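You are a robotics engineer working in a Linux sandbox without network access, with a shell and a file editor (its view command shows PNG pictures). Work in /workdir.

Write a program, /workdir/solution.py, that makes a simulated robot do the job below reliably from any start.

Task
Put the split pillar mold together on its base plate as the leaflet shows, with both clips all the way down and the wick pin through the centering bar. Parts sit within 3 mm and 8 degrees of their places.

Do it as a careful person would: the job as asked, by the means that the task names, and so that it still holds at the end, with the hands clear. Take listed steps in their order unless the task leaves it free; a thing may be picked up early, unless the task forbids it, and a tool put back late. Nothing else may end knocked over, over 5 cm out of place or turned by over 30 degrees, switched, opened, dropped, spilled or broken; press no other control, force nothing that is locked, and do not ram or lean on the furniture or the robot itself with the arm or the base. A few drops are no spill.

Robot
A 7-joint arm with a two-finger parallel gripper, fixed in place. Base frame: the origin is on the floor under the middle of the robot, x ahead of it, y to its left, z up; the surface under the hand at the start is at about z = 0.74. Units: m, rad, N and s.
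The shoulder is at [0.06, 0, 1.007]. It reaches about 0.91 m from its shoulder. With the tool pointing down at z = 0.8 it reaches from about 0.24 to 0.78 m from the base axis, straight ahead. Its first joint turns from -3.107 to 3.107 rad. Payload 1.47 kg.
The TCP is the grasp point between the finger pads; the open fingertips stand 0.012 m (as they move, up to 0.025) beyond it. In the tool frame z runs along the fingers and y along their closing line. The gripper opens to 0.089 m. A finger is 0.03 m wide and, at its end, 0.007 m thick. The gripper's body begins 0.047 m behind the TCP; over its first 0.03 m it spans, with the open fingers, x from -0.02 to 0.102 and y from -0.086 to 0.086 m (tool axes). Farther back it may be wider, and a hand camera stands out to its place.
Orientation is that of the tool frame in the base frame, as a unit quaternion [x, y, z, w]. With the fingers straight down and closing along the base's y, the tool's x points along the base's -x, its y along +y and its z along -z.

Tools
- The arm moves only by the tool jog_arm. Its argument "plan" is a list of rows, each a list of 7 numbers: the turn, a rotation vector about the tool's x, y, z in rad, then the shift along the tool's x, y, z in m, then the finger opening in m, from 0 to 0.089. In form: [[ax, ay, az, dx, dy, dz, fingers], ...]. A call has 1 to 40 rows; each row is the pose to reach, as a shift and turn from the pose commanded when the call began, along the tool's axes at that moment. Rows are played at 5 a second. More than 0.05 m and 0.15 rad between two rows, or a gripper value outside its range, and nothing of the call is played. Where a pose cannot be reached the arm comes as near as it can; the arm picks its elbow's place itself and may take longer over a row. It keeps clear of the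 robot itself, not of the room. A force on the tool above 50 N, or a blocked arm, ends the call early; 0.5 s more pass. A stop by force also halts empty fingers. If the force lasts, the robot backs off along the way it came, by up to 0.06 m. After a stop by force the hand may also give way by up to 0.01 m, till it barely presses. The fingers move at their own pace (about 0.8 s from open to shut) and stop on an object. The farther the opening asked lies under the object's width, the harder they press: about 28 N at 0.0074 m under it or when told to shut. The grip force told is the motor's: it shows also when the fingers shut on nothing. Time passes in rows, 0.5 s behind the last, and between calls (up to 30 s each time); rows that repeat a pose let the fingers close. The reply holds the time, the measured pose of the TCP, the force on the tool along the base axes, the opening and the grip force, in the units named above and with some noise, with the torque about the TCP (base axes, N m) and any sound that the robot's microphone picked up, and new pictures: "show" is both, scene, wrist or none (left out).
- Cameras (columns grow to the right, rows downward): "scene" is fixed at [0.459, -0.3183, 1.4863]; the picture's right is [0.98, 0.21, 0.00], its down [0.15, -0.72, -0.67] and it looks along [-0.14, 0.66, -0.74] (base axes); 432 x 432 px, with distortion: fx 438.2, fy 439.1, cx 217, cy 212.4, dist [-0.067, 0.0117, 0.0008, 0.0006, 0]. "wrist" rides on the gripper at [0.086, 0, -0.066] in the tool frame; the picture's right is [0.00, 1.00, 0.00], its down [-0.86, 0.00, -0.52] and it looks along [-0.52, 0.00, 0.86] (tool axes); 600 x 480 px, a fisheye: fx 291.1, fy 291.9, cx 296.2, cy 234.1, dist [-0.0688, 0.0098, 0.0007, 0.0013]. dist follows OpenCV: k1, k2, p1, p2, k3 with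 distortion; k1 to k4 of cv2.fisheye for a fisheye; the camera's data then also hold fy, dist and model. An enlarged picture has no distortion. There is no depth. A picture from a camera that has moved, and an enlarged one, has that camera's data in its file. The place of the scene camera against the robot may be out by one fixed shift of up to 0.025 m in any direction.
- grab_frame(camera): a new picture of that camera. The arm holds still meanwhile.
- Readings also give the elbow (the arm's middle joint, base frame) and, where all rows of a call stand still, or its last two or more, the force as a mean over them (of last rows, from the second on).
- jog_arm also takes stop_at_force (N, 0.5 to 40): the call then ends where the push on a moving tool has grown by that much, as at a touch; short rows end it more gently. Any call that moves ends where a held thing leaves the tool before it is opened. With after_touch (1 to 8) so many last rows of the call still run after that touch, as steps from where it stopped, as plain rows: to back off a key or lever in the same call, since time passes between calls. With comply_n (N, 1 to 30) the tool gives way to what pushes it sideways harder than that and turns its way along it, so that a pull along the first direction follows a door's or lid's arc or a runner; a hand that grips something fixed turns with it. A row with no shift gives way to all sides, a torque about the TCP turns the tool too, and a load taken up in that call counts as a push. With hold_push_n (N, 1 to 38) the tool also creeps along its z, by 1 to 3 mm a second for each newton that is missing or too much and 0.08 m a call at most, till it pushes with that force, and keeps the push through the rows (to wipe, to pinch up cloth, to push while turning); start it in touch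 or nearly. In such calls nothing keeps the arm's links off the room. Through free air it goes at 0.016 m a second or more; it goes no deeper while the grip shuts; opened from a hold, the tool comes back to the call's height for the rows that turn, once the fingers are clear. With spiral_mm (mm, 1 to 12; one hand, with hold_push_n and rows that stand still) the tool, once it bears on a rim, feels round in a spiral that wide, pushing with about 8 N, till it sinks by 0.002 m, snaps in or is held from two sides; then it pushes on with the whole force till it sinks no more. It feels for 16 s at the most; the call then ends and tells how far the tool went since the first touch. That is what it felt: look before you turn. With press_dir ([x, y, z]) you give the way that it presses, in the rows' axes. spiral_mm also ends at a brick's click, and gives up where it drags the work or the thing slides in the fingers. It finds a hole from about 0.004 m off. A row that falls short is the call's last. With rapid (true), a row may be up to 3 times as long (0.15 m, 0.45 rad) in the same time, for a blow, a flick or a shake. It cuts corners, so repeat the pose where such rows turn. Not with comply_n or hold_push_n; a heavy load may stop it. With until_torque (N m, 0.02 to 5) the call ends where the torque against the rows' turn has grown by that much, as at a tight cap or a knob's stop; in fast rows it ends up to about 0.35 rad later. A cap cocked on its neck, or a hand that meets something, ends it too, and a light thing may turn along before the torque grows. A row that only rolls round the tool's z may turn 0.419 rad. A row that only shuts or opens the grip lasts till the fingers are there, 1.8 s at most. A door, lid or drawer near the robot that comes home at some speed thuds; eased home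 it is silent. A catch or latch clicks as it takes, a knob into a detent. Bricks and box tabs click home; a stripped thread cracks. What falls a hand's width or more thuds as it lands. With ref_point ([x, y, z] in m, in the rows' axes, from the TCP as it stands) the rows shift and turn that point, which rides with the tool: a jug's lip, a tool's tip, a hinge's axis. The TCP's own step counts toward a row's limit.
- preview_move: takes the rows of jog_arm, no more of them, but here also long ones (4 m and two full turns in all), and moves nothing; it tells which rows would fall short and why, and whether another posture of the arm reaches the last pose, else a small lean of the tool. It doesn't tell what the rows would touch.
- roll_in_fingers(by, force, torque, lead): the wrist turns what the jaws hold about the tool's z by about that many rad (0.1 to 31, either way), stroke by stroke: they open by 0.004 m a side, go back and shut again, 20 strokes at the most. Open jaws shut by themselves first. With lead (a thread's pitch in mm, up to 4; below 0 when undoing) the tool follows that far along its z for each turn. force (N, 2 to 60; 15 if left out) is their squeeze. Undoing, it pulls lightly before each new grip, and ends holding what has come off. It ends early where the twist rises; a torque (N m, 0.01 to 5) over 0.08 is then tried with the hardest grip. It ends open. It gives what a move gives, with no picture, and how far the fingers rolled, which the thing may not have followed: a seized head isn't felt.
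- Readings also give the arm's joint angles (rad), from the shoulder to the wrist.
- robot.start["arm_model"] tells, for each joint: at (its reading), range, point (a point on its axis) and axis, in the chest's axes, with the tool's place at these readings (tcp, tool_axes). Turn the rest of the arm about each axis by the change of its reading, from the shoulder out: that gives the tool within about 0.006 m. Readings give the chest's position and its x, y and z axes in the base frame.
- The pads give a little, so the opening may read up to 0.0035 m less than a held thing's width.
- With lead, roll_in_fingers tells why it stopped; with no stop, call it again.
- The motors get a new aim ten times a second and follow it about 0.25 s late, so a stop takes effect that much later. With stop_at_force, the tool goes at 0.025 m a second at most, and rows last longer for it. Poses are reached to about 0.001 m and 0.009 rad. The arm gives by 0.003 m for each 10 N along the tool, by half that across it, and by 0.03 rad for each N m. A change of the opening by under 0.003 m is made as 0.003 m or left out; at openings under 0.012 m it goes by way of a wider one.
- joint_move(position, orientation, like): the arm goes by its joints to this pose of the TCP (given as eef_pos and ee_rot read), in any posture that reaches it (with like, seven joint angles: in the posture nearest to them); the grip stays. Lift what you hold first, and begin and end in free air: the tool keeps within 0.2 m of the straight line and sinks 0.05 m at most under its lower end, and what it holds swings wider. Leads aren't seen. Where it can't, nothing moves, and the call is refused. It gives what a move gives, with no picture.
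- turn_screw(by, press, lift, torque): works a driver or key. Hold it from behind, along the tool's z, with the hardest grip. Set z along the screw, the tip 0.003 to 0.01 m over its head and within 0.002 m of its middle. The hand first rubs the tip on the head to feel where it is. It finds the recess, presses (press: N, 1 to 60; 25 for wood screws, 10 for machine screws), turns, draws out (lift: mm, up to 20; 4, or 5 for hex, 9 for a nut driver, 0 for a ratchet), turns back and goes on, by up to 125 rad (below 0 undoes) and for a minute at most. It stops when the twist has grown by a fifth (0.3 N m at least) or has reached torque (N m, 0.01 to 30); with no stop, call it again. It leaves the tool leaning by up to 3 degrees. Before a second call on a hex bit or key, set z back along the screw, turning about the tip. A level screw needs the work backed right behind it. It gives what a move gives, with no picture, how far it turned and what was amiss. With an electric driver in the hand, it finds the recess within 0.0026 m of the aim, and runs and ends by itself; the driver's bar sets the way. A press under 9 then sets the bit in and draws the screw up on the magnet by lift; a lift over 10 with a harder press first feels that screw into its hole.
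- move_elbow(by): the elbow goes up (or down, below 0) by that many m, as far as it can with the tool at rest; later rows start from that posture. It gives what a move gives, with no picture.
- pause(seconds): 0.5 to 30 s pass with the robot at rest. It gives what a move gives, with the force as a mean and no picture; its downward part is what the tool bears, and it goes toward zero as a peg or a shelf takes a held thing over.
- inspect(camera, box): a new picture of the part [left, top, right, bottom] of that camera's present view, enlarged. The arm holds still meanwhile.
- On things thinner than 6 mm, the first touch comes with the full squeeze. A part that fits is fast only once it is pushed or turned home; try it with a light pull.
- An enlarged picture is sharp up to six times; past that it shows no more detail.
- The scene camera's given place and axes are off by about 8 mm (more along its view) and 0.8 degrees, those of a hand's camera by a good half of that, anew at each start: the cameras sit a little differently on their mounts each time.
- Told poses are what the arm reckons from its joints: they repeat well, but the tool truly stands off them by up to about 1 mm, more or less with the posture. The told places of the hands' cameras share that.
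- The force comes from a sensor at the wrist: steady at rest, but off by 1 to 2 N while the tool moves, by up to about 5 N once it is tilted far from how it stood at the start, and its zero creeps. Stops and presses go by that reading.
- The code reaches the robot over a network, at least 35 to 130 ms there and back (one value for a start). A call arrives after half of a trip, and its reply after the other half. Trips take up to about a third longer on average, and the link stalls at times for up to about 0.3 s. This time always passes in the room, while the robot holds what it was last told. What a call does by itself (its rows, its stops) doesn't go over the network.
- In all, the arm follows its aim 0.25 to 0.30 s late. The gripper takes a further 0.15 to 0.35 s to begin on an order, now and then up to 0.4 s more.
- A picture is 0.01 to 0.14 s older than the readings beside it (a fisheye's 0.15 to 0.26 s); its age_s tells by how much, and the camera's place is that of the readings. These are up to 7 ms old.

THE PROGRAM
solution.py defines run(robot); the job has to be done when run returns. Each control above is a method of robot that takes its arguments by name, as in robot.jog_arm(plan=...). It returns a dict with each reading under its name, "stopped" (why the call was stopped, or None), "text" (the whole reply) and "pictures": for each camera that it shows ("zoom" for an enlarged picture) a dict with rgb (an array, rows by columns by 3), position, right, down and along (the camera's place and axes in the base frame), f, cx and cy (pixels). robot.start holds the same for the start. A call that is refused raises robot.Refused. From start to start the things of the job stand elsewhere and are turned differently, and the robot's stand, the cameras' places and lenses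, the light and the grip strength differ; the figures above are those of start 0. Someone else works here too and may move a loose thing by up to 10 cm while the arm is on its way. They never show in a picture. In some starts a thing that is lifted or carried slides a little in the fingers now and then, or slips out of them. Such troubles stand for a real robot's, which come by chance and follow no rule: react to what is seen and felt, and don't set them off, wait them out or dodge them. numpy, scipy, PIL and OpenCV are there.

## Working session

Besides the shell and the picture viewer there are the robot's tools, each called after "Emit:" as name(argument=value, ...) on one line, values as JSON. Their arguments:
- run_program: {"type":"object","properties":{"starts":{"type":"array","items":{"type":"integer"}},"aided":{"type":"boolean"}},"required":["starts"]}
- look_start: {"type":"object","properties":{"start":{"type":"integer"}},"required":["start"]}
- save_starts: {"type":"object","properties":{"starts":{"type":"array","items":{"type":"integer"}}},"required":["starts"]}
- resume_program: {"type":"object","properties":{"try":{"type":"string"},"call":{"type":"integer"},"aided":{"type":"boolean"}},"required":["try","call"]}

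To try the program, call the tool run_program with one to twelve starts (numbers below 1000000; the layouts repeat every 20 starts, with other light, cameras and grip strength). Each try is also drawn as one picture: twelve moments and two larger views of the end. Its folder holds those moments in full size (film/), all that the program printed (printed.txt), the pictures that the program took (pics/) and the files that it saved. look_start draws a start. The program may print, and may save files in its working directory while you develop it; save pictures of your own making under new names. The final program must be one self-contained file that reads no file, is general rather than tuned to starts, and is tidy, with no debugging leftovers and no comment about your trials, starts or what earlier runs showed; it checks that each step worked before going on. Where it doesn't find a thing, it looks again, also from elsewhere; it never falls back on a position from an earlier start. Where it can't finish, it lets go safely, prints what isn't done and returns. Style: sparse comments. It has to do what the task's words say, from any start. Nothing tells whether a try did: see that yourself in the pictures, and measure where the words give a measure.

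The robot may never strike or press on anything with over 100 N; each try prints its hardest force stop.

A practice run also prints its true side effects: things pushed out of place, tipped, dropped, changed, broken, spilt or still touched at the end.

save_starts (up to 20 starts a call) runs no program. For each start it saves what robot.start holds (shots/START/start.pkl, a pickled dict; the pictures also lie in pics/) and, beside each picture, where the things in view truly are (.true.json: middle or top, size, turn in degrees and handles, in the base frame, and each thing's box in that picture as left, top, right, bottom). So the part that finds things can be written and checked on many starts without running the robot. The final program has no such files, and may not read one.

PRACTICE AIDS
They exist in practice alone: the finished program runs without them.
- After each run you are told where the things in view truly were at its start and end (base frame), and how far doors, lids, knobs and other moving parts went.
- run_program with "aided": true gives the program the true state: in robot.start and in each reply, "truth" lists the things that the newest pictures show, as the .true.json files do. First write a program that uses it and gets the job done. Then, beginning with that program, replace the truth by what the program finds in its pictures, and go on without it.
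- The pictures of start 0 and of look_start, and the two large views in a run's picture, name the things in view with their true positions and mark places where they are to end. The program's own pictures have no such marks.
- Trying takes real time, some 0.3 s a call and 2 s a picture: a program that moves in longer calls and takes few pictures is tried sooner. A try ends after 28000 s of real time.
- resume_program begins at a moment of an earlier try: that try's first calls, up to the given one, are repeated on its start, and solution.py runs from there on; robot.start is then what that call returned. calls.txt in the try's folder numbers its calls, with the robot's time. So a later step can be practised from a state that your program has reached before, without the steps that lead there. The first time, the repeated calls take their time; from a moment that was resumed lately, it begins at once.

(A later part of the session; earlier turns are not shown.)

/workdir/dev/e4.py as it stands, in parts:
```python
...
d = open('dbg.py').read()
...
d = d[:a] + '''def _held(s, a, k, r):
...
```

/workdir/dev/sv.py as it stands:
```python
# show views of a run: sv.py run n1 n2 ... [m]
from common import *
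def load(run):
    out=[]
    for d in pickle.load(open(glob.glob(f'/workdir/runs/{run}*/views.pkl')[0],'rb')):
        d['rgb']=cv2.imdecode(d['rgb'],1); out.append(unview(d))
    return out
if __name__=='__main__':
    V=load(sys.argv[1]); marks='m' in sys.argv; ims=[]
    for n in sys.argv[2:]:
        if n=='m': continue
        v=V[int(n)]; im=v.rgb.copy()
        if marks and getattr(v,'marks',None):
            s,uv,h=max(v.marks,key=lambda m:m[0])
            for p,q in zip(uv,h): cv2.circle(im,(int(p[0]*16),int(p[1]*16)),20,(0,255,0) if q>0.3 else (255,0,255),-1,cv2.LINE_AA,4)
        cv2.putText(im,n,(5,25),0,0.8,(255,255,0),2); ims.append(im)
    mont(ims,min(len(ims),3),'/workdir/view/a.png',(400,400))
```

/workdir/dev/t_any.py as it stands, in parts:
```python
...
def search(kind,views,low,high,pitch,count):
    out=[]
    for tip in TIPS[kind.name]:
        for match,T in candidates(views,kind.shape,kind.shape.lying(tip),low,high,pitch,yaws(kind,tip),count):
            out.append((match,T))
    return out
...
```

```bash
cd /workdir/dev; cat p7_bench.py dbg.py inj2.py
```

```text
# ---------------------------------------------------------------- what is where

class Bench:
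    """Knows where the parts are, and moves the camera to find out."""
    FREE = TABLE + 0.18
    HIGH = TABLE + 0.33
    GOOD = 0.42

    def __init__(self, robot):
        self.arm = Arm(robot)
        self.chain = self.arm.chain
        self.steps = leaflet_steps()
        self.seats = [seat for step in self.steps for seat in step]
        self.parts = [Part(seat.kind) for seat in self.seats]
        self.plate = Part(PLATE)
        self.holder = self.ground = self.held = self.in_hand = None
        self.calibrated = False
        self.chance = np.random.default_rng(0)
        scene = View(robot.start['pictures']['scene']).told
        self.ahead = self.chain.azimuth(scene[:3, 3] + scene[:3, 2] * (TABLE - scene[2, 3]) / scene[2, 2])

    def within_reach(self, H):
        """The pose H, leaning outward as far as is needed to reach it."""
        az = self.chain.azimuth(H[:3, 3])
        for lean in np.arange(0, 0.55, 0.1):
            X = pose(H[:3, 3], turn(lean * np.array([np.sin(az), -np.cos(az), 0])) @ H[:3, :3])
            if self.chain.solve(X) is not None:
                return X
        return None

    def over(self, H):
        """The pose over H at which the hand and what it holds pass above everything."""
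        lowest = H[2, 3] - 0.03
        if self.held:
            lowest = min(lowest, apply(H @ self.in_hand, self.held.kind.corners)[:, 2].min())
        high = shifted(H, UP * max(0, self.FREE - lowest))
        X = self.within_reach(high)
        if X is None:
            X = self.within_reach(pose(self.chain.around(self.chain.azimuth(H[:3, 3]), 0.6, high[2, 3]), H[:3, :3]))
        return X

    def rise(self, height=0.0):
        X = self.over(shifted(self.arm.aim, UP * max(0, height - self.arm.aim[2, 3])))
        if X is not None and X[2, 3] > self.arm.aim[2, 3] + MM:
            self.arm.move(X)

    def go(self, H):
        """Travels through free air to H. Returns whether the hand arrived."""
        if H is None or self.chain.solve(H) is None:
            return False
        self.rise(H[2, 3] - 0.05)
        if self.arm.travel(H):
            return True
        az = self.chain.azimuth(self.arm.aim[:3, 3] + H[:3, 3])
        self.arm.travel(hand(self.chain.around(az, 0.45, self.HIGH), az + PI))
        return self.arm.travel(H)

    def pictures(self, H, spots, margin):
        """Goes to H and returns a picture of each spot, or none if the arm cannot get there."""
        if not self.go(H):
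            return []
        self.arm.move()
        return [self.arm.look(spot, margin) for spot in spots]

    def overview(self, az, radius):
        """The pose from which the camera looks straight down on this spot."""
        return self.within_reach(hand(self.chain.around(az, np.clip(radius - 0.04, 0.45, 0.68), TABLE + 0.32), az + PI, 0.54))

    def surveys(self):
        """Looks the bench over, each time wider and from other places. Yields the pictures."""
        for radius, span in ((0.5, 0.9), (0.42, 1.2), (0.62, 1.1)):
            azimuths = self.ahead + np.linspace(-span, span, 1 + int(round(2 * span / 0.3)))
            if self.chain.azimuth(self.arm.aim[:3, 3]) > self.ahead:
                azimuths = azimuths[::-1]
            views = []
            for az in azimuths:
                spots = [self.chain.around(az, radius + d, TABLE) for d in (-0.1, 0.15)]
                views += self.pictures(self.overview(az, radius), spots, 0.17)
            if views:
                yield views

    def is_twin(self, part, T):
        """Whether the pose T is that of the other part of this kind."""
        return any(np.linalg.norm(p.middle - apply(T, p.kind.shape.middle)) < 0.015
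                   for p in self.parts if p is not part and p.kind is part.kind and p.pose is not None)

    def worth(self, part, fit):
        """The score of a fit, which counts less under the table or on a large thing like the leaflet with its drawings."""
        middle = apply(fit.pose, part.kind.shape.middle)
        doubtful = self.ground and part is not self.plate and self.ground.grid.read(self.ground.bulky, middle)
        doubtful = doubtful or apply(fit.pose, part.kind.corners)[:, 2].min() < TABLE - 0.006
        return 0 if self.is_twin(part, fit.pose) else fit.score * (0.6 if doubtful else 1)

    def matches(self, part, views, rests, more=()):
        """Likely poses of a part that lies in one of these ways, each with its score, the best first."""
        kind, coarse = part.kind, 2.4 if part is self.plate else 1
        guesses = [g for rest in rests
                   for g in candidates(views, kind.shape, rest, *extent(views), 1.25 * MM * coarse, kind.yaws(rest), 6)]
        found = []
        for match, T in (*guesses, *((0.5, T) for T in more)):
            near = [v for v in views if v.inside(v.project(apply(T, kind.shape.middle)), -30)]
            if near and not self.is_twin(part, T):
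                fit = fit_on_table(near, kind.shape, T, 3 * MM * coarse, 0.5 * MM * coarse)
                missed = sum(apart(X, T) < 0.01 for X in part.misses)
                found.append((match * self.worth(part, fit) * 0.8 ** missed, fit.pose))
        return sorted(found, key=lambda f: -f[0])

    def detect(self, part, views):
        """Sets the pose of a part that stands upright in these pictures. Returns whether it does."""
        found = self.matches(part, views, part.kind.rests[:1])
        if found and found[0][0] > 0.27:
            part.pose = found[0][1]
        return part.pose is not None

    def calibrate(self, views):
        """Finds the true place of the hand's camera from these pictures and more of the plate, from all sides."""
        P = self.plate.pose
        near = [v for v in views if v.inside(v.project(P[:3, 3]))]
        for k, heading in enumerate(self.chain.azimuth(P[:3, 3]) + PI + np.linspace(-2.4, 2.4, 5)):
            H = self.within_reach(hand(P[:3, 3] + UP * (0.26 if k % 2 else 0.21), heading))
            near += self.pictures(H, [apply(P, PLATE.corners)], 0.02)
        mount = self.arm.mount
        fit = Fit(lambda x: [(v, PLATE.shape, inv(v.tool @ mount @ nudge(x[3:])) @ slid(P, x), fingers(v)) for v in near],
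                  [0.01, 0.01, 0.05, 0.005, 0.005, 0.007, 0.008, 0.008, 0.008], 16 * MM, 0.3 * MM)
        self.calibrated = fit.score > self.GOOD
        if not self.calibrated:
            self.plate.misses.append(P)
            self.plate.pose = None
            return
        self.arm.mount, self.plate.pose = mount @ nudge(fit.x[3:]), slid(P, fit.x)

    def find_all(self):
        every = []
        for views in self.surveys():
            every += views
            for _ in range(3):
                if not self.calibrated and self.detect(self.plate, views):
                    self.calibrate(views)
            if self.calibrated:
                for view in every:
                    view.cam = view.tool @ self.arm.mount
                self.ground = Ground(every, *extent(every))
                if all([p.pose is not None or self.detect(p, views) for p in self.parts]):
                    break
        if not self.calibrated:
            raise GiveUp('the base plate was not found')
        self.take_stock()

    def take_stock(self):
        """Notes the pin's holder, and takes the known things off the map of unknown ones."""
        for p in (self.plate, *self.parts):
            if p.pose is not None:
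                self.ground.forget(p.middle, p.kind.radius + 0.025)
                if p.kind is PIN and p.pose[2, 2] > 0.99 and apart(p.pose, self.plate.pose) > 0.05:
                    self.holder = p.pose
                    self.ground.forget(p.middle, 0.06)

    def examine(self, part, T):
        """Looks from all sides at what may be a part near the pose T. Returns how well it fits, and its pose."""
        kind, shape = part.kind, part.kind.shape
        spot, views = apply(T, shape.middle), []
        for heading in self.chain.azimuth(spot) + PI + np.array([-2.3, -0.8, 0.8, 2.3]):
            p = spot - turn(UP * heading) @ (0.05, 0, 0)
            p[2] = self.HIGH if self.held or self.ground.crowded(p, 0.08) else max(TABLE + 0.21, spot[2] + 0.12)
            views += self.pictures(self.within_reach(hand(p, heading)), [spot], shape.size + 0.035)
        if not views:
            return 0, T
        base = max(0, apply(T, shape.corners)[:, 2].min() - TABLE)
        guesses = [T] + [X for rest in kind.rests for z in (0, 0.012, 0.024)
                         for _, X in candidates(views, shape, shifted(rest, UP * (base + z)), spot - 0.03, spot + 0.03,
                                                1.5 * MM, kind.yaws(rest), 2)]
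        fits = [fit_freely(views, shape, X, 6 * MM, 0.4 * MM) for X in guesses]
        worth = lambda fit: self.worth(part, fit) * fit.framed
        best = max(fits, key=worth)
        for _ in range(20):
            if worth(best) < 0.55:
                shake = nudge(self.chance.normal(0, [0.005] * 3 + [0.25] * 3))
                X = about(apply(best.pose, shape.middle), shake) @ best.pose
                best = max(best, fit_freely(views, shape, X, 6 * MM, 0.4 * MM), key=worth)
        T = best.pose
        if kind is COLLAR:
            T = max(T, kind.flipped(T), key=lambda X: Fit(
                lambda x: [(v, THROAT, inv(v.cam) @ X @ pose(x), ()) for v in views], [0.0005] * 3, MM, 0.4 * MM).score)
        return worth(best), kind.settled(T)

    def find_again(self, part, spot):
        """Looks for a part round this spot first, then all over the bench. Returns whether it was found."""
        def sweeps():
            az, radius = self.chain.azimuth(spot), self.chain.radius(spot)
            yield [v for side in (-0.06, 0.06)
                   for v in self.pictures(self.overview(az + side / radius, radius), [np.r_[spot[:2], TABLE]], 0.2)]
            yield from self.surveys()

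        part.pose, best = None, (0, None)
        seats = [self.plate.pose @ s.pose for s in self.seats if s.kind is part.kind and not s.part]
        for views in filter(None, sweeps()):
            tried = []
            for match, T in self.matches(part, views, part.kind.rests, seats):
                middle = apply(T, part.kind.shape.middle)
                if match > 0.14 and len(tried) < 3 and all(np.linalg.norm(middle - p) > 0.03 for p in tried):
                    tried.append(middle)
                    best = max(best, self.examine(part, T), key=lambda found: found[0])
                    if best[0] > 0.45:
                        break
            if best[0] > 0.38:
                part.pose = best[1]
                self.take_stock()
                return True
        return False

    def move_plate(self, T):
        for p in self.parts:
            if p.seat:
                p.pose = T @ p.seat.pose
        self.plate.pose = T

    def see(self, part, reach):
        """Refines the place and turn of a part at rest, or the plate's by a part on it. Returns whether it is there."""
        others = [solid for p in self.parts if p.seat and part is self.plate for solid in p.solids]
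        if self.held:
            others += [apply(self.arm.tool @ self.in_hand, b.corners) for b in self.held.kind.shape.bodies]
        view = self.arm.look(apply(part.pose, part.kind.corners), 0.006 + reach)
        fits = [fit_on_table([view], part.kind.shape, part.pose, r, others=others) for r in (reach, 3 * reach)]
        fit = max(fits, key=lambda f: f.score)
        expected = np.linalg.norm(fit.x[:2]) < 0.003
        if fit.score < (0.75 if expected else 1) * self.GOOD or fit.count < 25:
            return False
        if part is self.plate:
            self.move_plate(fit.pose)
        elif part.seat:
            self.move_plate(shifted(self.plate.pose, (fit.pose - part.pose)[:3, 3]))
        else:
            part.pose = fit.pose
        return True

    def see_plate(self):
        """Brings the pose of the plate up to date. Returns whether that took no search."""
        if self.see(self.plate, 3 * MM):
            return True
        before = self.plate.pose
        if not self.find_again(self.plate, before[:3, 3]):
            self.plate.pose = before
            raise GiveUp('the base plate was not found again')
        turned = abs(wrap(yaw_of(self.plate.pose) - yaw_of(before))) > PI / 2
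        self.move_plate(self.plate.pose @ upright(0, 0, 0, PI * turned))
        return False

    def inspect_seat(self, part, home):
        """Measures a part against its place `home` on the plate. Returns whether it sits there, or None if unseen."""
        arm, kind = self.arm, part.kind
        for swing in (0, 1.0, -2.0):
            top = apply(self.plate.pose @ home, (0, 0, kind.height))
            if swing or apart(arm.aim, pose(top)) > 0.06:
                self.go(self.over(hand(top, heading_of(arm.aim) + swing)))
            arm.move()
            self.see(self.plate, 3 * MM)
            T = self.plate.pose @ home
            view = arm.look(apply(T, kind.corners), 0.012)
            blockers = fingers(view)
            fits = [Fit(lambda x: [(view, kind.top, inv(view.cam) @ T @ nudge(x + (0, 0, z, 0, 0, 0)), blockers)],
                        [0.001, 0.001, 0.005, 0.03, 0.03, 0.05], 3 * MM) for z in (0, 0.006)]
            k = int(fits[1].score > fits[0].score + 0.03)
            if fits[k].score > self.GOOD:
                x = fits[k].x + (0, 0, 0.006 * k, 0, 0, 0)
                part.pose = T @ nudge(x)
                slack = max(0.005, 0.03 * np.linalg.norm(view.cam[:3, 3] - top))
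                return bool(np.hypot(*x[:2]) < 0.0025 and np.linalg.norm(x[3:]) < 0.1 and x[2] < slack)
        return None


# ---- development wrapper
import pickle, time, traceback
np.set_printoptions(precision=1, suppress=True, linewidth=200)
LOG, LINES, BRIEF = [], [], []
def say(*a): LINES.append(' '.join(str(x) for x in a))
def _arm(s): return getattr(s, 'arm', None) or (s.bench.arm if hasattr(s, 'bench') else s)
def _wrap(cls, name, fmt):
    f = getattr(cls, name)
    def g(self, *a, **k):
        t, c = _arm(self).now['clock'], time.process_time()
        r = f(self, *a, **k)
        s = fmt(self, a, k, r)
        c = time.process_time() - c
        if s: say('%5.0f' % t, name, s, '(cpu %.0f)' % c if c > 3 else '')
        return r
    setattr(cls, name, g)
FITS = []
_fi = Fit.__init__
def _fit(self, *a, **k):
    _fi(self, *a, **k); FITS.append(self); del FITS[:-8]
    for e, h in zip(self.edges, self.hits):
        if e.count:
            m = e.view.__dict__.setdefault('marks', []); m.append((self.score, e.uv.astype(np.float32), h.astype(np.float32)))
            m.sort(key=lambda x: -x[0]); del m[3:]
Fit.__init__ = _fit
def _look(self, a, k, v):
    v.n = len(LOG); v.clock = self.now['clock']; LOG.append(v); del FITS[:]
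_wrap(Arm, 'look', _look)
_lk = Arm.look
def _look2(self, *a, **k):
    m = inv(self.aim) @ self.tool; r, p = np.linalg.norm(rotvec(m)), np.linalg.norm(m[:3, 3])
    if r > 0.01 or p > 0.002: say('%5.0f' % self.now['clock'], (ev if r > 0.015 or p > 0.003 else str)('off'), np.degrees(rotvec(m)), m[:3, 3]*1e3, self.now['joint angles'])
    return _lk(self, *a, **k)
Arm.look = _look2
def sc(): return '#%d ' % (len(LOG)-1) + ' '.join('%.2f/%d' % (f.score, f.count) for f in FITS)
def P(T): return None if T is None else '%s %.1f' % (T[:3, 3]*1e3, np.degrees(yaw_of(T))) + (' tilt %.0f' % np.degrees(np.arccos(T[2, 2])) if T[2, 2] < 0.999 else '')
def ev(s): BRIEF.append(s); return s
def _mv(self, a, k, r):
    n = self.now; extra = {q: v for q, v in n.items() if 'sound' in q or 'heard' in q}
    if not r or extra or 'stop_at_force' in k:
        if n['stopped'] and 'stop_at_force' not in k: ev('STOP %.0fs ' % n['clock'] + n['stopped'][17:50])
        return '%s z %.4f F %s o %.4f %s %s' % (r, n['eef_pos'][2], n['ft_force'], n['opening'], (n['stopped'] or '')[:70], extra or '')
_wrap(Arm, 'play', _mv)
_wrap(Arm, 'travel', lambda s, a, k, r: None if r else ev('TRAVEL FAILED') + ' %s %s' % (P(a[0]), s.now['stopped']))
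_wrap(Arm, 'jump', lambda s, a, k, r: None if r else '%s %s %s %s' % (r, s.now['joint angles'], a[1], s.now['stopped'] if r is None else ev('JUMP STOP ' + s.now['stopped'][:50])))
_wrap(Bench, 'detect', lambda s, a, k, r: '%s %s' % (a[0].kind.name, P(a[0].pose)))
_wrap(Bench, 'matches', lambda s, a, k, r: None if len(a) < 4 else '%s #%d %s' % (a[0].kind.name, len(LOG)-1, '; '.join('%.2f %s' % (m, P(T)) for m, T in r[:4])))
_wrap(Bench, 'examine', lambda s, a, k, r: '%s %.2f %s #%d' % (a[0].kind.name, r[0], P(r[1]), len(LOG)-1))
_wrap(Bench, 'calibrate', lambda s, a, k, r: '%s %s' % (FITS[-1].x*1e3, sc()))
_wrap(Bench, 'find_again', lambda s, a, k, r: ev(('again %s' if r else 'LOST %s') % a[0].kind.name) + ' %s' % P(a[0].pose))
_wrap(Bench, 'see', lambda s, a, k, r: '%s %s %s %s' % (a[0].kind.name, r or ev('unseen '+a[0].kind.name), P(a[0].pose), sc()))
def _held(s, a, k, r):
    X = s.in_hand; big = np.linalg.norm((X - s.stood.pose)[:3, 3]) if s.stood else 0
    if big > 0.005 and not getattr(s.stood, 'told', 0): s.stood.told = ev('slid %s %.0f' % (s.held.kind.name, big * 1e3))
    return '%s o %.4f at %s axis %s bias %.1f %s' % (ev('NOT HELD '+s.held.kind.name) if r is False else True, s.arm.opening, X[:3, 3]*1e3, np.degrees(X[:2, 2]), 1e3*s.bias, ' '.join('%.2f' % f for f in HELD[:1] + HELD[1:][-1:]) + ' #%d' % (len(LOG)-1) + (HELD.clear() or ''))
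HELD = []
_wrap(Job, 'fit_held', lambda s, a, k, r: HELD.append(r.score))
_wrap(Job, 'see_held', _held)
_wrap(Job, 'see_standing', _held)
def lean(T): return np.degrees(np.arccos(np.clip(-T[2, 2], -1, 1))).round()
_wrap(Job, 'choose', lambda s, a, k, r: ev('SHOVE ' + r[0].kind.name) if not r[1] else '---- %s %s cost %.1f lean %s -> %s' % (r[0].kind.name, 'seat' if r[1].seat else ev('aside'), r[1].cost, lean(r[0].pose @ r[1].hand), lean(r[1].goal @ r[1].hand)))
_wrap(Planner, 'route', lambda s, a, k, r: ev('no route') if r is None else 'z %.3f..%.3f n %d' % (min(H[2, 3] for H in r), max(H[2, 3] for H in r), len(r)))
def _seat(s, a, k, r):
    D = inv(s.plate.pose @ a[1]) @ a[0].pose
    return '%s %s %s %s' % (a[0].kind.name, r or ev('SEAT %s %s' % (r, a[0].kind.name)), np.r_[D[:3, 3]*1e3, np.degrees(rotvec(D))], sc())
_wrap(Bench, 'inspect_seat', _seat)
_wrap(Job, "press", lambda s, a, k, r: (ev if r > 0.001 else str)("press %s %.1f" % (a[0].kind.name, r*1e3)))
_wrap(Job, 'insert', lambda s, a, k, r: ev('REFUSED '+a[0].kind.name) if r is None else (ev if abs(r) > 0.0015 and not a[0].push_fit else str)('%s short %.1f' % (a[0].kind.name, r*1e3)))
_wrap(Job, 'touch_down', lambda s, a, k, r: '%.1f %.1f -> %.1f' % (a[1]*1e3, a[2]*1e3, r*1e3))
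_wrap(Job, 'gauge_pin', lambda s, a, k, r: ev('gauge') + ' %s' % (s.in_hand[:3, 3]*1e3))
_wrap(Arm, 'push', lambda s, a, k, r: 'F %s' % s.force)
_wrap(Job, 'pick', lambda s, a, k, r: 'o %.4f' % s.arm.opening if r else ev('NOT PICKED '+a[0].kind.name))
_wrap(Job, 'place', lambda s, a, k, r: 'ok' if a[1].part else ev('NOT PLACED '+a[0].kind.name))
_rec = Job.recover
def _recover(self):
    say('%5.0f' % self.arm.now['clock'], ev('SLIP ' + self.held.kind.name), P(self.arm.tool), self.arm.now['stopped']); _rec(self)
Job.recover = _recover
_run = run
def run(robot):
    t = time.time()
    try: _run(robot)
    except Exception: print(traceback.format_exc()[-900:])
    open('trace.txt', 'w').write('\n'.join(LINES)+'\n')
    out = []
    for v in LOG:
        d = dict(v.__dict__); d['rgb'] = cv2.imencode('.jpg', d['rgb'], [cv2.IMWRITE_JPEG_QUALITY, 96, cv2.IMWRITE_JPEG_SAMPLING_FACTOR, cv2.IMWRITE_JPEG_SAMPLING_FACTOR_444])[1]; out.append(d)
    pickle.dump(out, open('views.pkl', 'wb'))
    print('; '.join(BRIEF)[:600], '| real %.0f s' % (time.time()-t))


# ---- development only: let the part slide in the fingers, unknown to the program
RNG = None
_sh = Job.see_standing
def _inj_sh(self):
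    global RNG
    RNG = RNG or np.random.default_rng(int(self.arm.robot.start['pictures']['scene']['rgb'].sum()) + SEED)
    r, part, arm = _sh(self), self.held, self.arm
    if r and not getattr(part, 'slid', 0) and part.kind in SLIDES:
        part.slid = 1
        d, a = RNG.uniform(*SLIDES[part.kind][0]) * MM, RNG.uniform(-1, 1) * SLIDES[part.kind][1]
        arm.move(grip=self.plan.grip.gap, hold=3)
        pad = apply(arm.aim, (0, 0, 0.015))
        arm.move(shifted(about(pad, pose(R=turn(arm.aim[:3, 1] * a))) @ arm.aim, UP * d + arm.aim[:3, 0] * RNG.uniform(-1, 1) * SLIDES[part.kind][2] * MM), step=0.005, hold=2)
        arm.move(grip=0, hold=3)
        X = inv(arm.tool) @ part.pose
        say(ev('SLID %s %.0f %.1f' % (part.kind.name, d * 1e3, np.degrees(a))), 'true', X[:3, 3] * 1e3, np.degrees(X[:2, 2]))
    return r
Job.see_standing = _inj_sh
```

```bash
cd /workdir/dev; cat p6_parts.py; grep -n "SLID pin" -A 45 ../runs/037_start10/trace.txt | cut -c1-190 | head -90
```

```text
# ---------------------------------------------------------------- the parts and their seats

class Grip:
    """A way to take a part to its seat (mm): the point between the two faces, the hand's heading, their
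    distance, the opening on the way in, and where the point lies on the pad (along it and from its tip)."""

    def __init__(self, point, heading, width, gap, pad, cost=0, pitches=(0, 0.1, -0.1, 0.2, -0.2, 0.3, -0.3, 0.4, 0.5)):
        self.point, self.pad = np.array(point) * MM, np.array(pad) * MM
        self.heading, self.width, self.gap, self.cost, self.pitches = heading, width * MM, gap * MM, cost, pitches

    def hand(self, pitch):
        """The pose of the hand in the part's frame."""
        x = self.pad[0] or -0.008 * np.clip(pitch / 0.2, -1, 1)
        return hand(self.point, self.heading, pitch) @ pose((-x, 0, self.pad[1] - reach_of_fingers(self.width)))


class Faces:
    """Two faces to take a part by however it lies (mm): the hand's heading, their distance, the opening
    on the way in, and two corners of the patch midway between them."""

    def __init__(self, heading, width, gap, low, high, cost=0):
        self.heading, self.width, self.gap, self.cost = heading, width * MM, gap * MM, cost
        self.patch = lattice(low, high, 2.5) * MM

    def hand(self, heading, pitch, clear):
        """The hand in the part's frame that covers most of the patch while it is clear, and the share covered."""
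        G = hand(self.patch.mean(0), heading, pitch) @ pose((0, 0, -reach_of_fingers(self.width)))
        tips = lattice((-0.03, 0, -0.03), (0.03, 0, 0.03), 0.0015)
        Q = apply(inv(hand(self.patch.mean(0), heading, pitch)), self.patch) - tips[:, None]
        share = ((np.abs(Q[..., 0]) < 0.014) & (np.abs(Q[..., 2] + 0.018) < 0.017)).mean(1)
        share *= (share * len(self.patch) > 3) & clear(apply(G, hand_corners(self.width) + tips[:, None]))
        k = np.argmax(share - np.linalg.norm(tips, axis=1) * (share > 0))
        return G @ pose(tips[k]), share[k]


def snug(grip):
    """The same grip for a tight spot, with the fingers opened only just enough."""
    other = copy(grip)
    other.gap, other.cost = max(grip.width + 0.0065, 0.013), grip.cost + 2
    return other


class Kind:
    """A kind of part. `turns` counts its turns about the upright that look alike, `tips` are the turns
    that leave it lying, and a two-ended part is the same upside down."""

    def __init__(self, name, shape, turns, grips=(), faces=(), tips=(), two_ended=False, foot=0, top=None):
        self.name, self.shape, self.top, self.two_ended = name, shape, top or shape, two_ended
        self.grips, self.faces = [*grips, *map(snug, grips)], [*faces, *map(snug, faces)]
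        self.corners, self.height = shape.corners, shape.corners[:, 2].max()
        self.radius = np.hypot(self.corners[:, 0], self.corners[:, 1]).max()
        self.turns, self.round = turns, turns > 2
        self.spins = [upright(0, 0, 0, a) for a in np.arange(turns) * 2 * PI / turns]
        self.rests = [pose(UP * (TABLE + foot * MM)), *map(shape.lying, tips)]

    def yaws(self, rest):
        if abs(rest[2, 2]) < 0.99:
            return np.arange(0, 2 * PI, min(0.2, 0.004 / self.shape.size))
        return [0.0] if self.round else np.arange(0, 2 * PI / self.turns, min(0.2, 0.004 / self.radius))

    def flipped(self, T):
        return T @ about(self.shape.middle, pose(R=turn((PI, 0, 0))))

    def settled(self, T):
        """The pose T, set exactly on the table if it nearly rests there."""
        T = shifted(T, UP * max(0, TABLE - apply(T, self.corners)[:, 2].min()))
        if self.two_ended and T[2, 2] < -0.7:
            T = self.flipped(T)
        if self.round:
            T = T @ upright(0, 0, 0, -np.arctan2(T[2, 0], T[2, 1]))
        for rest in self.rests:
            X = upright(0, 0, 0, yaw_of(T @ inv(rest))) @ rest
            X = shifted(X, (apply(T, self.shape.middle) - apply(X, self.shape.middle)) * (1, 1, 0))
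            if np.abs(apply(X, self.corners) - apply(T, self.corners)).max() < 0.003:
                return X
        return T


SIDE, BACK, OVER = (PI / 2, 0, 0), (-PI / 2, 0, 0), (PI, 0, 0)
PIN_TILT = 1.66
PLATE = Kind('base plate', plate_shape(), 2)
SEAL = Kind('seal', seal_shape(), 24, [Grip((0, 0, 10), 0, 39, 56, (0, 5))],
            [Faces(0, 39, 54, (0, 0, 2), (0, 0, 14))], [SIDE], True)
PIN = Kind('wick pin', pin_shape(), 24,
           [Grip((0, 0, 95), 0, 4, 26, (0, 19)), Grip((0, 0, 112), 0, 4, 26, (0, 15), 3),
            *(Grip((0, 0, z), 0, 4, 16, (-11.5, 3.5), 3, (-0.8, -0.9, -1.0)) for z in (85, 70, 105))],
           [Faces(0, 4, 16, (0, 0, z), (0, 0, z + 30), k) for k, z in enumerate((35, 60, 90))], [(PIN_TILT, 0, 0)], foot=14)
HALF = Kind('half', half_shape(), 1,
            [Grip((0, 1, 94), -PI / 2, 48.5, 62, (-11.5, 5.5)), Grip((0, 1, 94), PI / 2, 48.5, 62, (11.5, 5.5), 2)],
            [Faces(PI / 2, 71.6, 86, (0, 0.5, 42), (0, 4.5, 74))], [SIDE, BACK], top=rim_shape())
CLIP = Kind('clip', clip_shape(), 1, [Grip((0, 0, 43), PI, 17.5, 32, (-8, 13)), Grip((0, 0, 49), 0, 17.5, 32, (10, 9), 4)],
            [Faces(heading, width, width + 10, (-x, -y, z), (x, y, z + 30)) for z in (1, 27)
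             for heading, width, x, y in ((0, 17.5, 5.5, 0), (PI / 2, 12.7, 0, 8))],
            [SIDE, (0, PI / 2, 0), (0, -PI / 2, 0)], True)
COLLAR = Kind('collar', collar_shape(), 24, [Grip((0, 0, 14), 0, 56.5, 72, (0, 8))],
              [Faces(0, 56.5, 71, (0, 0, 1), (0, 0, 26.5))], [SIDE, OVER])
BAR = Kind('centering bar', bar_shape(), 2, [Grip((0, 0, 12.5), 0, 16, 32, (0, 4.8))],
           [Faces(PI / 2, 79.6, 89, (0, -7.5, 0.5), (0, 7.5, 16)),
            *(Faces(0, 16, 26, (x - 14, 0, 9), (x + 14, 0, 16), 6) for x in (0, -24, 24))], [SIDE, OVER])
PUSHER = Grip((0, 0, 0), 0, 3, 3, (0, 0))
HOLDER = Shape([Body(lathe((42, -14), (42, 8)))])
THROAT = throat_shape()


class Seat:
    """Where a part ends on the plate, how high over that it is free, and the force that stops it."""

    def __init__(self, kind, x, z, yaw, free, force, push_fit=False):
        self.kind, self.free, self.force, self.push_fit = kind, free * MM, force, push_fit
        self.pose = upright(0, 0, 0.013, yaw) @ pose((x * MM, 0, z * MM))
        self.part, self.refusals = None, 0


def leaflet_steps():
    return [[Seat(SEAL, 0, 0, 0, free=8, force=5, push_fit=True)],
            [Seat(PIN, 0, 8, 0, free=18, force=5)],
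            [Seat(HALF, 0, 0, yaw, free=19, force=6) for yaw in (0, PI)],
            [Seat(CLIP, 33.6, 18, yaw, free=70, force=8, push_fit=True) for yaw in (0, PI)],
            [Seat(COLLAR, 0, 89, 0, free=12, force=6)],
            [Seat(BAR, 0, 110.4, 0, free=30, force=5)]]


class Part:
    def __init__(self, kind):
        self.kind, self.pose, self.seat = kind, None, None
        self.misses = []

    @property
    def middle(self):
        return apply(self.pose, self.kind.shape.middle)

    @property
    def solids(self):
        return [apply(self.pose, b.corners) for b in self.kind.shape.bodies]


class Plan:
    """A way to move a part: the grip, the hand in the part's frame, and where the part ends,
    which is a pose on the plate if there is a seat and a pose on the table if there is none."""

    def __init__(self, cost, grip, hand, goal, seat=None):
        self.cost, self.grip, self.hand, self.goal, self.seat = cost, grip, hand, goal, seat
```

```bash
cd /workdir/runs; grep -n -i "wick" 037_start10/trace.txt | head -10; awk '/SLID wick/{f=1} f{print; n++} n>75{exit}' 037_start10/trace.txt | cut -c1-170
```

```text
8:   38 detect wick pin [538.1 298.2 754. ] -3.5 
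47:  158 choose ---- wick pin seat cost 0.0 lean 0.0 -> 0.0 
49:  165 see wick pin True [538.  297.8 754. ] -4.0 #34 0.61/162 0.61/162 
51:  168 see wick pin True [538.  298.4 754. ] -3.8 #35 0.64/164 0.64/162 
54:SLID wick pin 18 -0.5 true [  3.9   0.  118.8] [-0.5 -0.1]
80:  183 insert wick pin short -8.3 (cpu 14)
84:  227 inspect_seat wick pin SEAT None wick pin [ 0.9  1.4 -8.3  0.3 -0.2  0.2] #73 0.17/163 0.15/163 
85:  246 matches wick pin #75 0.36 [473.3 394.7 753.8] -149.6 tilt 95; 0.33 [512.1 545.8 753.8] -135.7 tilt 95; 0.31 [388.2 666.2 753.8] 47.4 tilt 95; 0.29 [414.3 491.4 753.8] 32.5 tilt 95 
86:  246 examine wick pin 0.56 [473.9 394.4 772.2] -148.9 tilt 91 #79 
87:  236 find_again again wick pin [473.9 394.4 772.2] -148.9 tilt 91 (cpu 4)
SLID wick pin 18 -0.5 true [  3.9   0.  118.8] [-0.5 -0.1]
  158 pick o 0.0040 
  183 route z 0.877..0.892 n 10 
  185 see_held True o 0.0040 at [ -6.9  -0.1 126.1] axis [ 2.3 -0. ] bias -0.4 0.25 0.35 #39 
  185 see base plate True [446.5 437.  740. ] 45.3 #40 0.78/141 0.78/141 
  190 see_held True o 0.0040 at [ -6.7   0.1 130.2] axis [ 2.2 -0.1] bias -0.4 0.37 0.37 #43 
  190 see base plate True [446.  436.9 740. ] 45.3 #44 0.81/141 0.81/141 
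  193 see_held True o 0.0040 at [ -6.5  -0.  134.1] axis [ 2. -0.] bias -0.4 0.36 0.37 #47 
  193 see base plate True [446.2 436.9 740. ] 45.3 #48 0.82/141 0.82/141 
  197 see_held True o 0.0040 at [ -6.2   0.  138.6] axis [ 1.8 -0. ] bias -0.4 0.37 0.37 #51 
  197 see base plate True [446.1 436.7 740. ] 45.3 #52 0.80/141 0.80/141 
  201 see_held True o 0.0040 at [ -5.9   0.3 141.4] axis [ 1.7 -0.2] bias -0.4 0.37 0.37 #55 
  201 see base plate True [445.9 436.9 740. ] 45.3 #56 0.80/141 0.80/141 
  201 see seal True [445.9 437.4 753. ] 45.3 #57 0.55/58 0.54/58 
  204 play True z 0.8944 F [0.0, -0.2, 0.1] o 0.0040   
  201 touch_down 0.0 11.0 -> -8.2 
  208 see_standing True o 0.0040 at [ -0.2   1.2 125.5] axis [-3.1 -0.2] bias -0.7 0.42 #58 
  201 gauge_pin gauge [ -0.2   1.2 125.5] 
  210 route z 0.916..0.916 n 1 
  211 see_held True o 0.0040 at [ -6.9   2.6 154. ] axis [-0.8 -0.8] bias -0.7 0.30 0.38 #61 
  211 see base plate True [444.4 437.9 740. ] 45.3 #62 0.75/142 0.75/142 
  216 see_held True o 0.0040 at [ -6.8   2.1 155.4] axis [-0.9 -0.6] bias -0.7 0.33 0.37 #65 
  216 see base plate True [446.  436.7 740. ] 45.4 #66 0.78/141 0.78/141 
  216 see seal True [446.1 437.2 753. ] 45.4 #67 0.50/70 0.47/68 
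  219 play True z 0.9080 F [0.0, -0.4, 0.0] o 0.0040   
  216 touch_down 0.0 0.0 -> -8.3 
  183 insert wick pin short -8.3 (cpu 14)
  228 see base plate True [446.1 436.7 740. ] 45.4 #68 0.81/144 0.81/144 
  232 see base plate True [446.2 436.8 740. ] 45.3 #70 0.80/144 0.80/144 
  236 see base plate True [445.8 436.7 740. ] 45.1 #72 0.80/144 0.80/144 
  227 inspect_seat wick pin SEAT None wick pin [ 0.9  1.4 -8.3  0.3 -0.2  0.2] #73 0.17/163 0.15/163 
  246 matches wick pin #75 0.36 [473.3 394.7 753.8] -149.6 tilt 95; 0.33 [512.1 545.8 753.8] -135.7 tilt 95; 0.31 [388.2 666.2 753.8] 47.4 tilt 95; 0.29 [414.3 491.4 753.
  246 examine wick pin 0.56 [473.9 394.4 772.2] -148.9 tilt 91 #79 
  236 find_again again wick pin [473.9 394.4 772.2] -148.9 tilt 91 (cpu 4)
  183 place NOT PLACED wick pin (cpu 18)
  263 choose ---- wick pin aside cost 30.3 lean 11.0 -> 8.0 (cpu 5)
  272 play True z 0.8528 F [-0.2, -0.3, 0.1] o 0.0160   
  277 see wick pin True [474.1 394.2 772.2] -149.0 tilt 91 #80 0.51/149 0.51/149 
  277 play True z 0.8242 F [-0.2, -0.3, 0.1] o 0.0160   
  279 see wick pin True [473.7 394.7 772.2] -149.0 tilt 91 #81 0.52/148 0.52/148 
  280 play True z 0.7922 F [0.0, -0.2, 0.2] o 0.0160   
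  285 see_standing True o 0.0040 at [-102.5   -0.9   -0.2] axis [55.9 -0.1] bias 0.0 0.82 #82 
  263 pick o 0.0040 
  287 route z 0.790..0.887 n 26 
  293 play True z 0.7868 F [-0.1, -0.2, 0.0] o 0.0040   
  294 play False z 0.7660 F [0.1, -0.4, 0.8] o 0.0040 stopped in row 14: the force on the tool changed by as much as was ask  
  306 examine wick pin 0.55 [209.5 389.5 753.8] -161.6 tilt 95 #86 (cpu 5)
  321 choose ---- wick pin seat cost 12.6 lean 49.0 -> 46.0 
  334 play True z 0.9110 F [0.2, 0.1, 0.4] o 0.0164   
  337 play True z 0.8722 F [0.2, -0.1, 0.4] o 0.0164   
  341 play True z 0.8335 F [0.3, 0.0, 0.4] o 0.0164   
  343 see wick pin True [209.9 391.4 753.8] -161.7 tilt 95 #87 0.55/159 0.55/159 
  343 play True z 0.8058 F [0.2, 0.1, 0.3] o 0.0164   
  346 see wick pin True [209.9 391.5 753.8] -161.8 tilt 95 #88 0.57/158 0.57/158 
  347 play True z 0.7685 F [0.5, 0.0, 0.6] o 0.0164   
  351 see_standing True o 0.0040 at [49.7 -0.1 80.2] axis [-41.2  -0.3] bias 1.8 0.58 #89 
  321 pick o 0.0040 
  353 route z 0.809..0.902 n 55 
  376 see_held True o 0.0040 at [49.4 -0.3 79.9] axis [-41.2  -0.1] bias 1.8 0.62 #90 
  376 see base plate True [445.9 435.8 740. ] 45.2 #91 0.54/144 0.54/144 
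  378 see_held True o 0.0040 at [49.4 -0.3 79.8] axis [-41.1  -0.1] bias 1.8 0.61 #92 
  378 see base plate True [446.  436.5 740. ] 45.4 #93 0.54/140 0.55/140 
  378 see seal True [447.5 437.5 753. ] 45.4 #94 0.54/98 0.53/98 
  380 play False z 0.8540 F [0.4, -0.6, 0.5] o 0.0040 stopped in row 17: the force on the tool changed by as much as was ask  
  378 touch_down 0.0 0.0 -> 2.0 
  353 insert wick pin short 2.0 
  390 see base plate True [445.4 435.9 740. ] 45.3 #95 0.75/117 0.75/117 
  389 inspect_seat wick pin True [ 0.6 -0.3  1.8 -1.1 -0.  -0.3] #96 0.63/164 0.62/164 
  353 place ok 
  390 choose ---- half seat cost 1.3 lean 0.0 -> 0.0 
  394 play True z 0.9048 F [0.1, 0.0, 0.2] o 0.0620   
  397 see half True [614.7 215.7 740. ] 95.8 #97 0.60/235 0.60/235 
  397 play True z 0.8764 F [0.2, -0.2, 0.3] o 0.0620   
  399 see half True [614.9 215.6 740. ] 95.6 #98 0.58/237 0.59/236 
  401 play True z 0.8510 F [0.0, -0.1, 0.1] o 0.0620   
  405 see_standing True o 0.0488 at [-12.2  -0.2 111.7] axis [-0.2 -0.1] bias -1.6 0.75 #99 
```

```bash
cd /workdir/dev; cat big.py; python3 big.py 037_start10 36 37 38 39 42 43 55 58
```

```text
import sys
from sv import *
V=load(sys.argv[1]); ims=[]
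for n in sys.argv[2:]:
    v=V[int(n)]; im=cv2.resize(v.rgb,None,fx=1.3,fy=1.3,interpolation=cv2.INTER_CUBIC)
    s,uv,h=max(v.marks,key=lambda m:m[0])
    for p,q in zip((uv+.5)*1.3-.5,h): cv2.circle(im,(int(p[0]*16),int(p[1]*16)),18,(0,255,0) if q>0.3 else (255,0,255),-1,cv2.LINE_AA,4)
    ims.append(im); print(v.rgb.shape)
mont(ims,2,'/workdir/view/a.png',(780,780))
(600, 600, 3)
(600, 600, 3)
(600, 600, 3)
(600, 600, 3)
(600, 600, 3)
(600, 600, 3)
(600, 600, 3)
(600, 600, 3)
```

View /workdir/view/a.png

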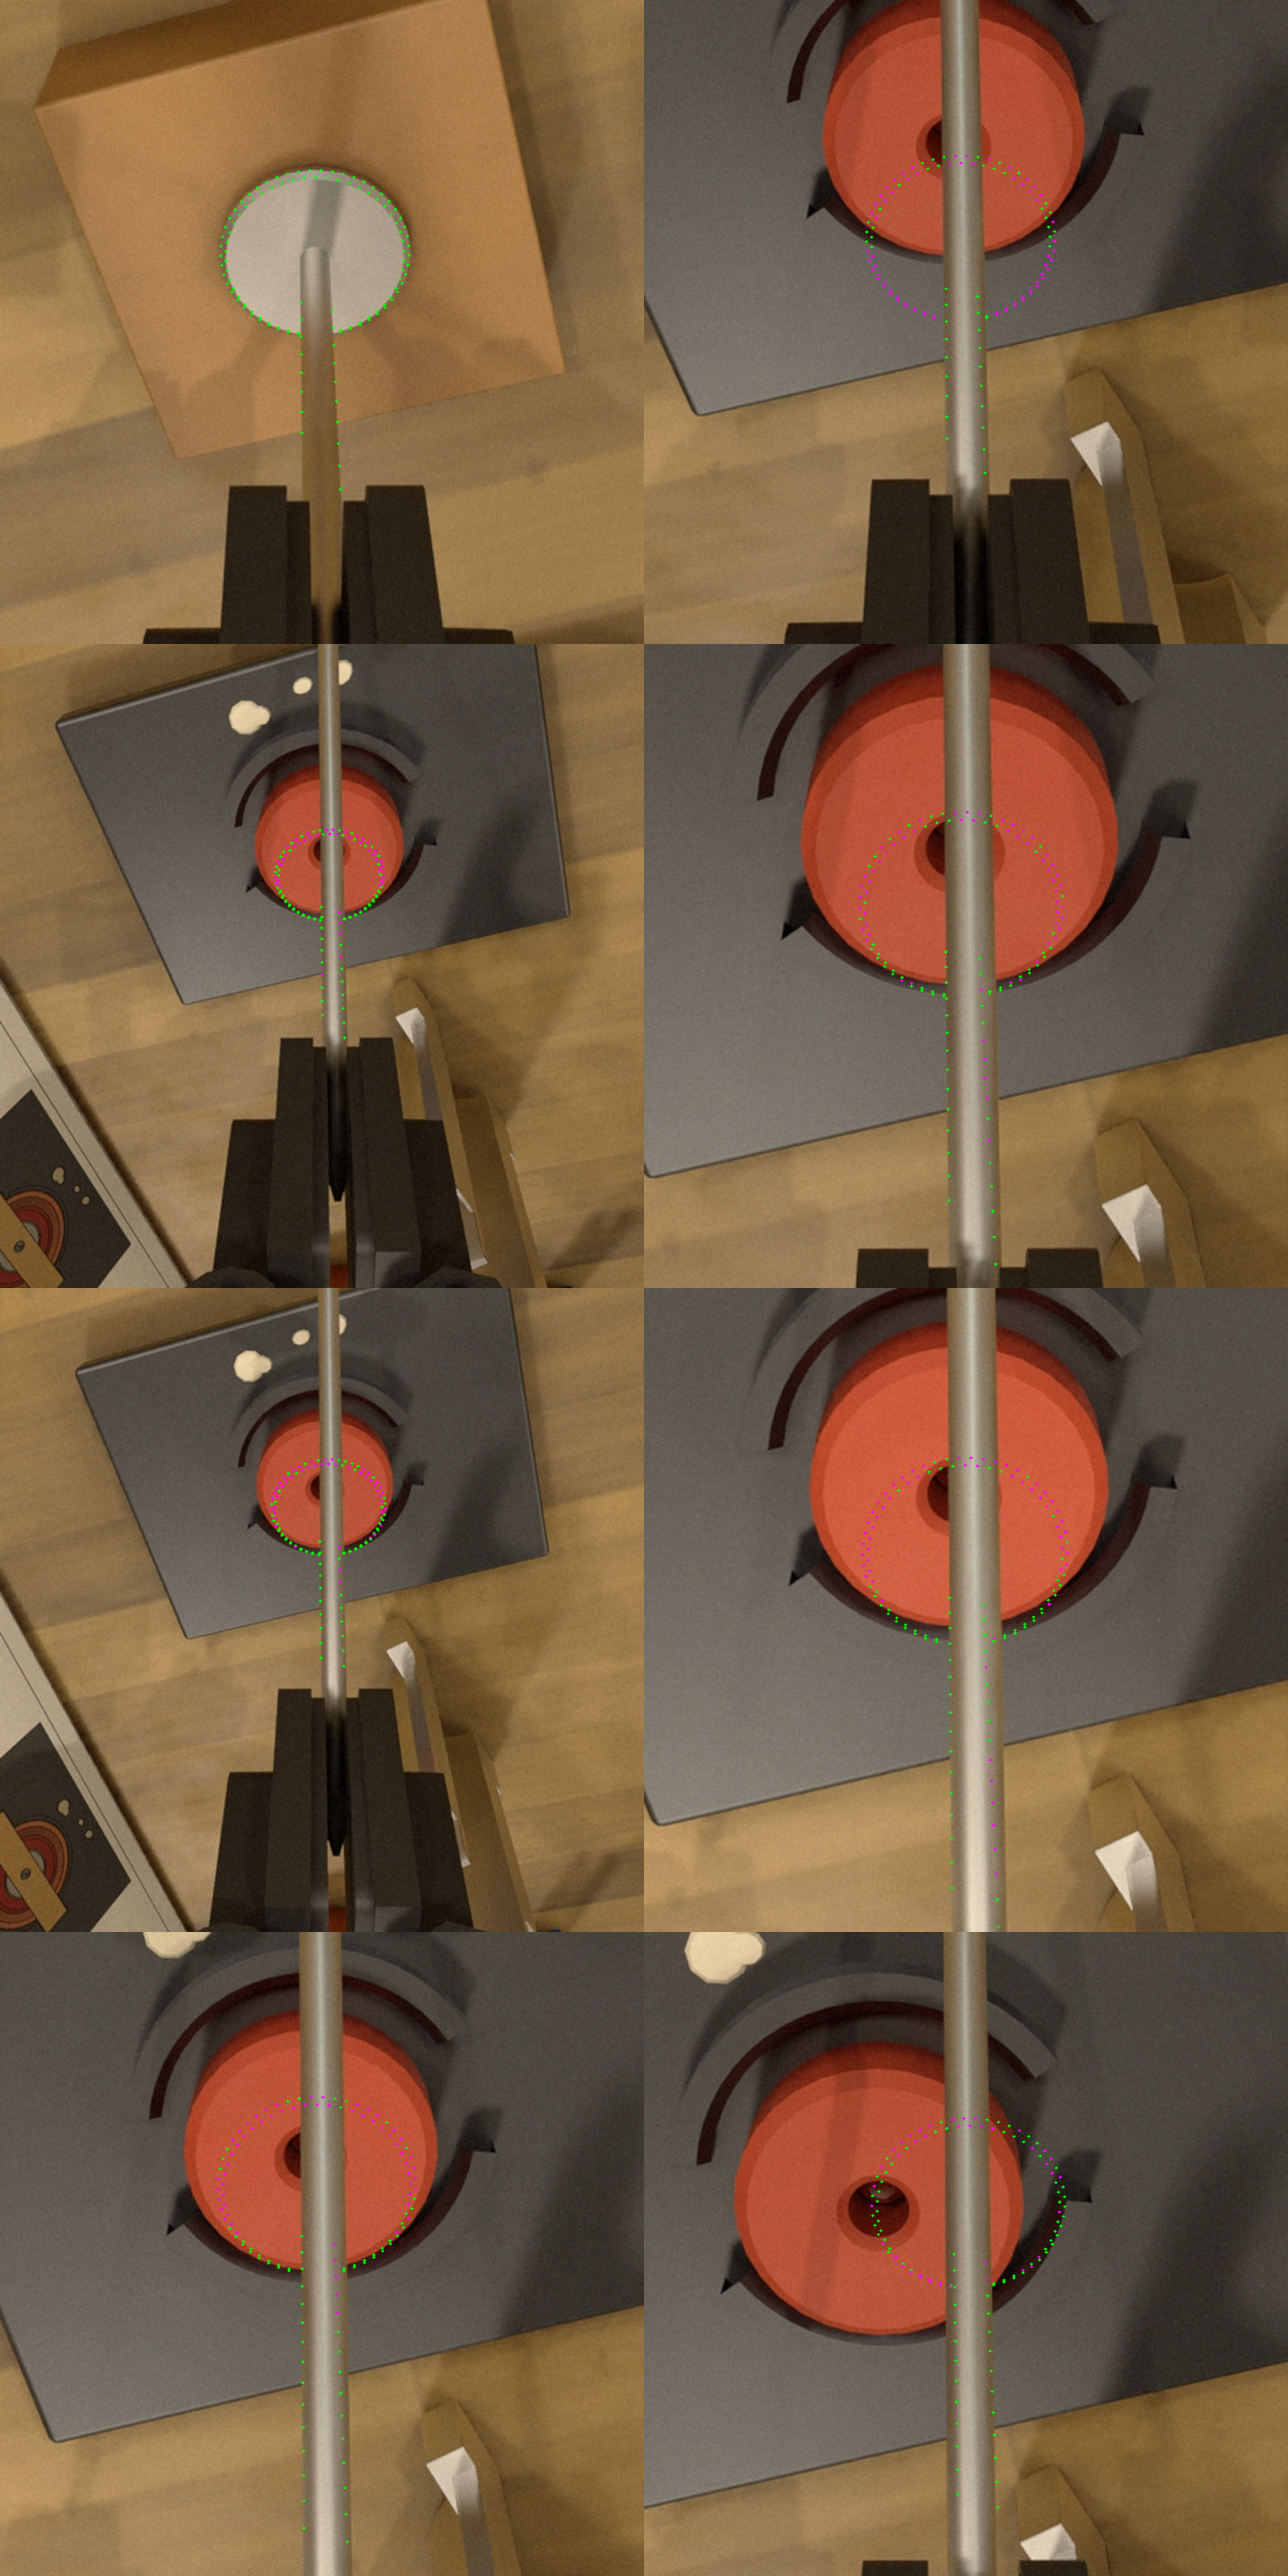

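```bash
cd /workdir/runs; cat > ../dev/t_ratio.py <<'E'
import glob,re,collections,numpy as np
R=collections.defaultdict(list)
for f in sorted(glob.glob('03[2-7]_*/trace.txt')):
    kind=None;st=None
    for l in open(f):
        m=re.search(r'choose ---- (.*?) (seat|aside)',l)
        if m: kind=m[1]
        m=re.search(r'see_standing True.*bias \S+ ([\d. ]+)#(\d+)',l)
        if m: st=float(m[1].split()[0])
        m=re.search(r'see_held True.*bias \S+ ([\d. ]+)#(\d+)',l)
        if m and st:
            s=max(map(float,m[1].split())); R[kind].append((s/st,s,st,f.split('/')[0],m[2]))
for k,v in R.items():
    v.sort(); print(k,len(v),' | '.join('%.2f %.2f/%.2f %s #%s'%x for x in v[:14]))
E
python3 ../dev/t_ratio.py; grep -l "REFUSED" 037*/trace.txt
```

```text
seal 18 0.88 0.72/0.82 037_start0 #24 | 0.88 0.72/0.82 037_start0 #26 | 0.91 0.75/0.82 037_start0 #22 | 0.93 0.76/0.82 037_start0 #30 | 0.94 0.77/0.82 037_start0 #28 | 0.94 0.77/0.82 037_start0 #32 | 0.94 0.77/0.82 037_start0 #34 | 0.96 0.79/0.82 037_start0 #36 | 0.98 0.82/0.84 037_start6 #29 | 0.99 0.80/0.81 037_start10 #28 | 0.99 0.80/0.81 037_start10 #30 | 0.99 0.81/0.82 037_start13 #26 | 0.99 0.83/0.84 037_start6 #31 | 1.00 0.80/0.80 037_start15 #22
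wick pin 66 0.28 0.19/0.68 037_start15 #100 | 0.28 0.19/0.68 037_start15 #115 | 0.28 0.19/0.68 037_start15 #120 | 0.28 0.19/0.68 037_start15 #130 | 0.28 0.19/0.68 037_start15 #186 | 0.28 0.19/0.68 037_start15 #190 | 0.28 0.19/0.68 037_start15 #216 | 0.28 0.19/0.68 037_start15 #220 | 0.28 0.19/0.68 037_start15 #81 | 0.28 0.19/0.68 037_start15 #90 | 0.29 0.20/0.68 037_start15 #105 | 0.29 0.20/0.68 037_start15 #111 | 0.29 0.20/0.68 037_start15 #126 | 0.29 0.20/0.68 037_start15 #135
half 24 0.71 0.50/0.70 037_start3 #74 | 0.78 0.53/0.68 037_start0 #78 | 0.79 0.59/0.75 037_start0 #63 | 0.80 0.60/0.75 037_start0 #67 | 0.81 0.57/0.70 037_start3 #70 | 0.83 0.54/0.65 037_start13 #62 | 0.84 0.57/0.68 037_start6 #62 | 0.85 0.58/0.68 037_start6 #58 | 0.86 0.60/0.70 037_start10 #111 | 0.87 0.52/0.60 037_start6 #71 | 0.89 0.62/0.70 037_start3 #59 | 0.89 0.55/0.62 037_start15 #263 | 0.90 0.63/0.70 037_start10 #109 | 0.91 0.58/0.64 037_start13 #51
clip 59 0.79 0.59/0.75 037_start10 #145 | 0.81 0.61/0.75 037_start10 #141 | 0.84 0.61/0.73 037_start15 #284 | 0.84 0.61/0.73 037_start15 #302 | 0.85 0.62/0.73 037_start15 #278 | 0.85 0.62/0.73 037_start15 #290 | 0.85 0.62/0.73 037_start15 #294 | 0.85 0.62/0.73 037_start15 #298 | 0.85 0.62/0.73 037_start15 #306 | 0.86 0.63/0.73 037_start15 #280 | 0.86 0.63/0.73 037_start15 #286 | 0.86 0.63/0.73 037_start15 #288 | 0.86 0.63/0.73 037_start15 #308 | 0.86 0.63/0.73 037_start15 #310
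collar 14 0.70 0.53/0.76 037_start3 #111 | 0.71 0.54/0.76 037_start3 #115 | 0.72 0.41/0.57 037_start15 #348 | 0.75 0.43/0.57 037_start15 #352 | 0.86 0.68/0.79 037_start13 #93 | 0.89 0.68/0.76 037_start3 #119 | 0.90 0.65/0.72 037_start10 #169 | 0.91 0.59/0.65 037_start6 #154 | 0.91 0.72/0.79 037_start13 #95 | 0.93 0.71/0.76 037_start3 #121 | 0.99 0.69/0.70 037_start0 #109 | 1.00 0.65/0.65 037_start6 #156 | 1.03 0.72/0.70 037_start0 #111 | 1.07 0.77/0.72 037_start10 #171
centering bar 13 0.91 0.69/0.76 037_start10 #180 | 0.97 0.75/0.77 037_start3 #128 | 0.97 0.75/0.77 037_start3 #130 | 0.99 0.76/0.77 037_start3 #132 | 1.00 0.74/0.74 037_start13 #106 | 1.00 0.76/0.76 037_start10 #182 | 1.04 0.77/0.74 037_start13 #104 | 1.11 0.79/0.71 037_start15 #361 | 1.14 0.83/0.73 037_start6 #185 | 1.15 0.84/0.73 037_start6 #183 | 1.17 0.83/0.71 037_start15 #363 | 1.21 0.80/0.66 037_start0 #120 | 1.21 0.80/0.66 037_start0 #122
037_start15/trace.txt
037_start6/trace.txt
```

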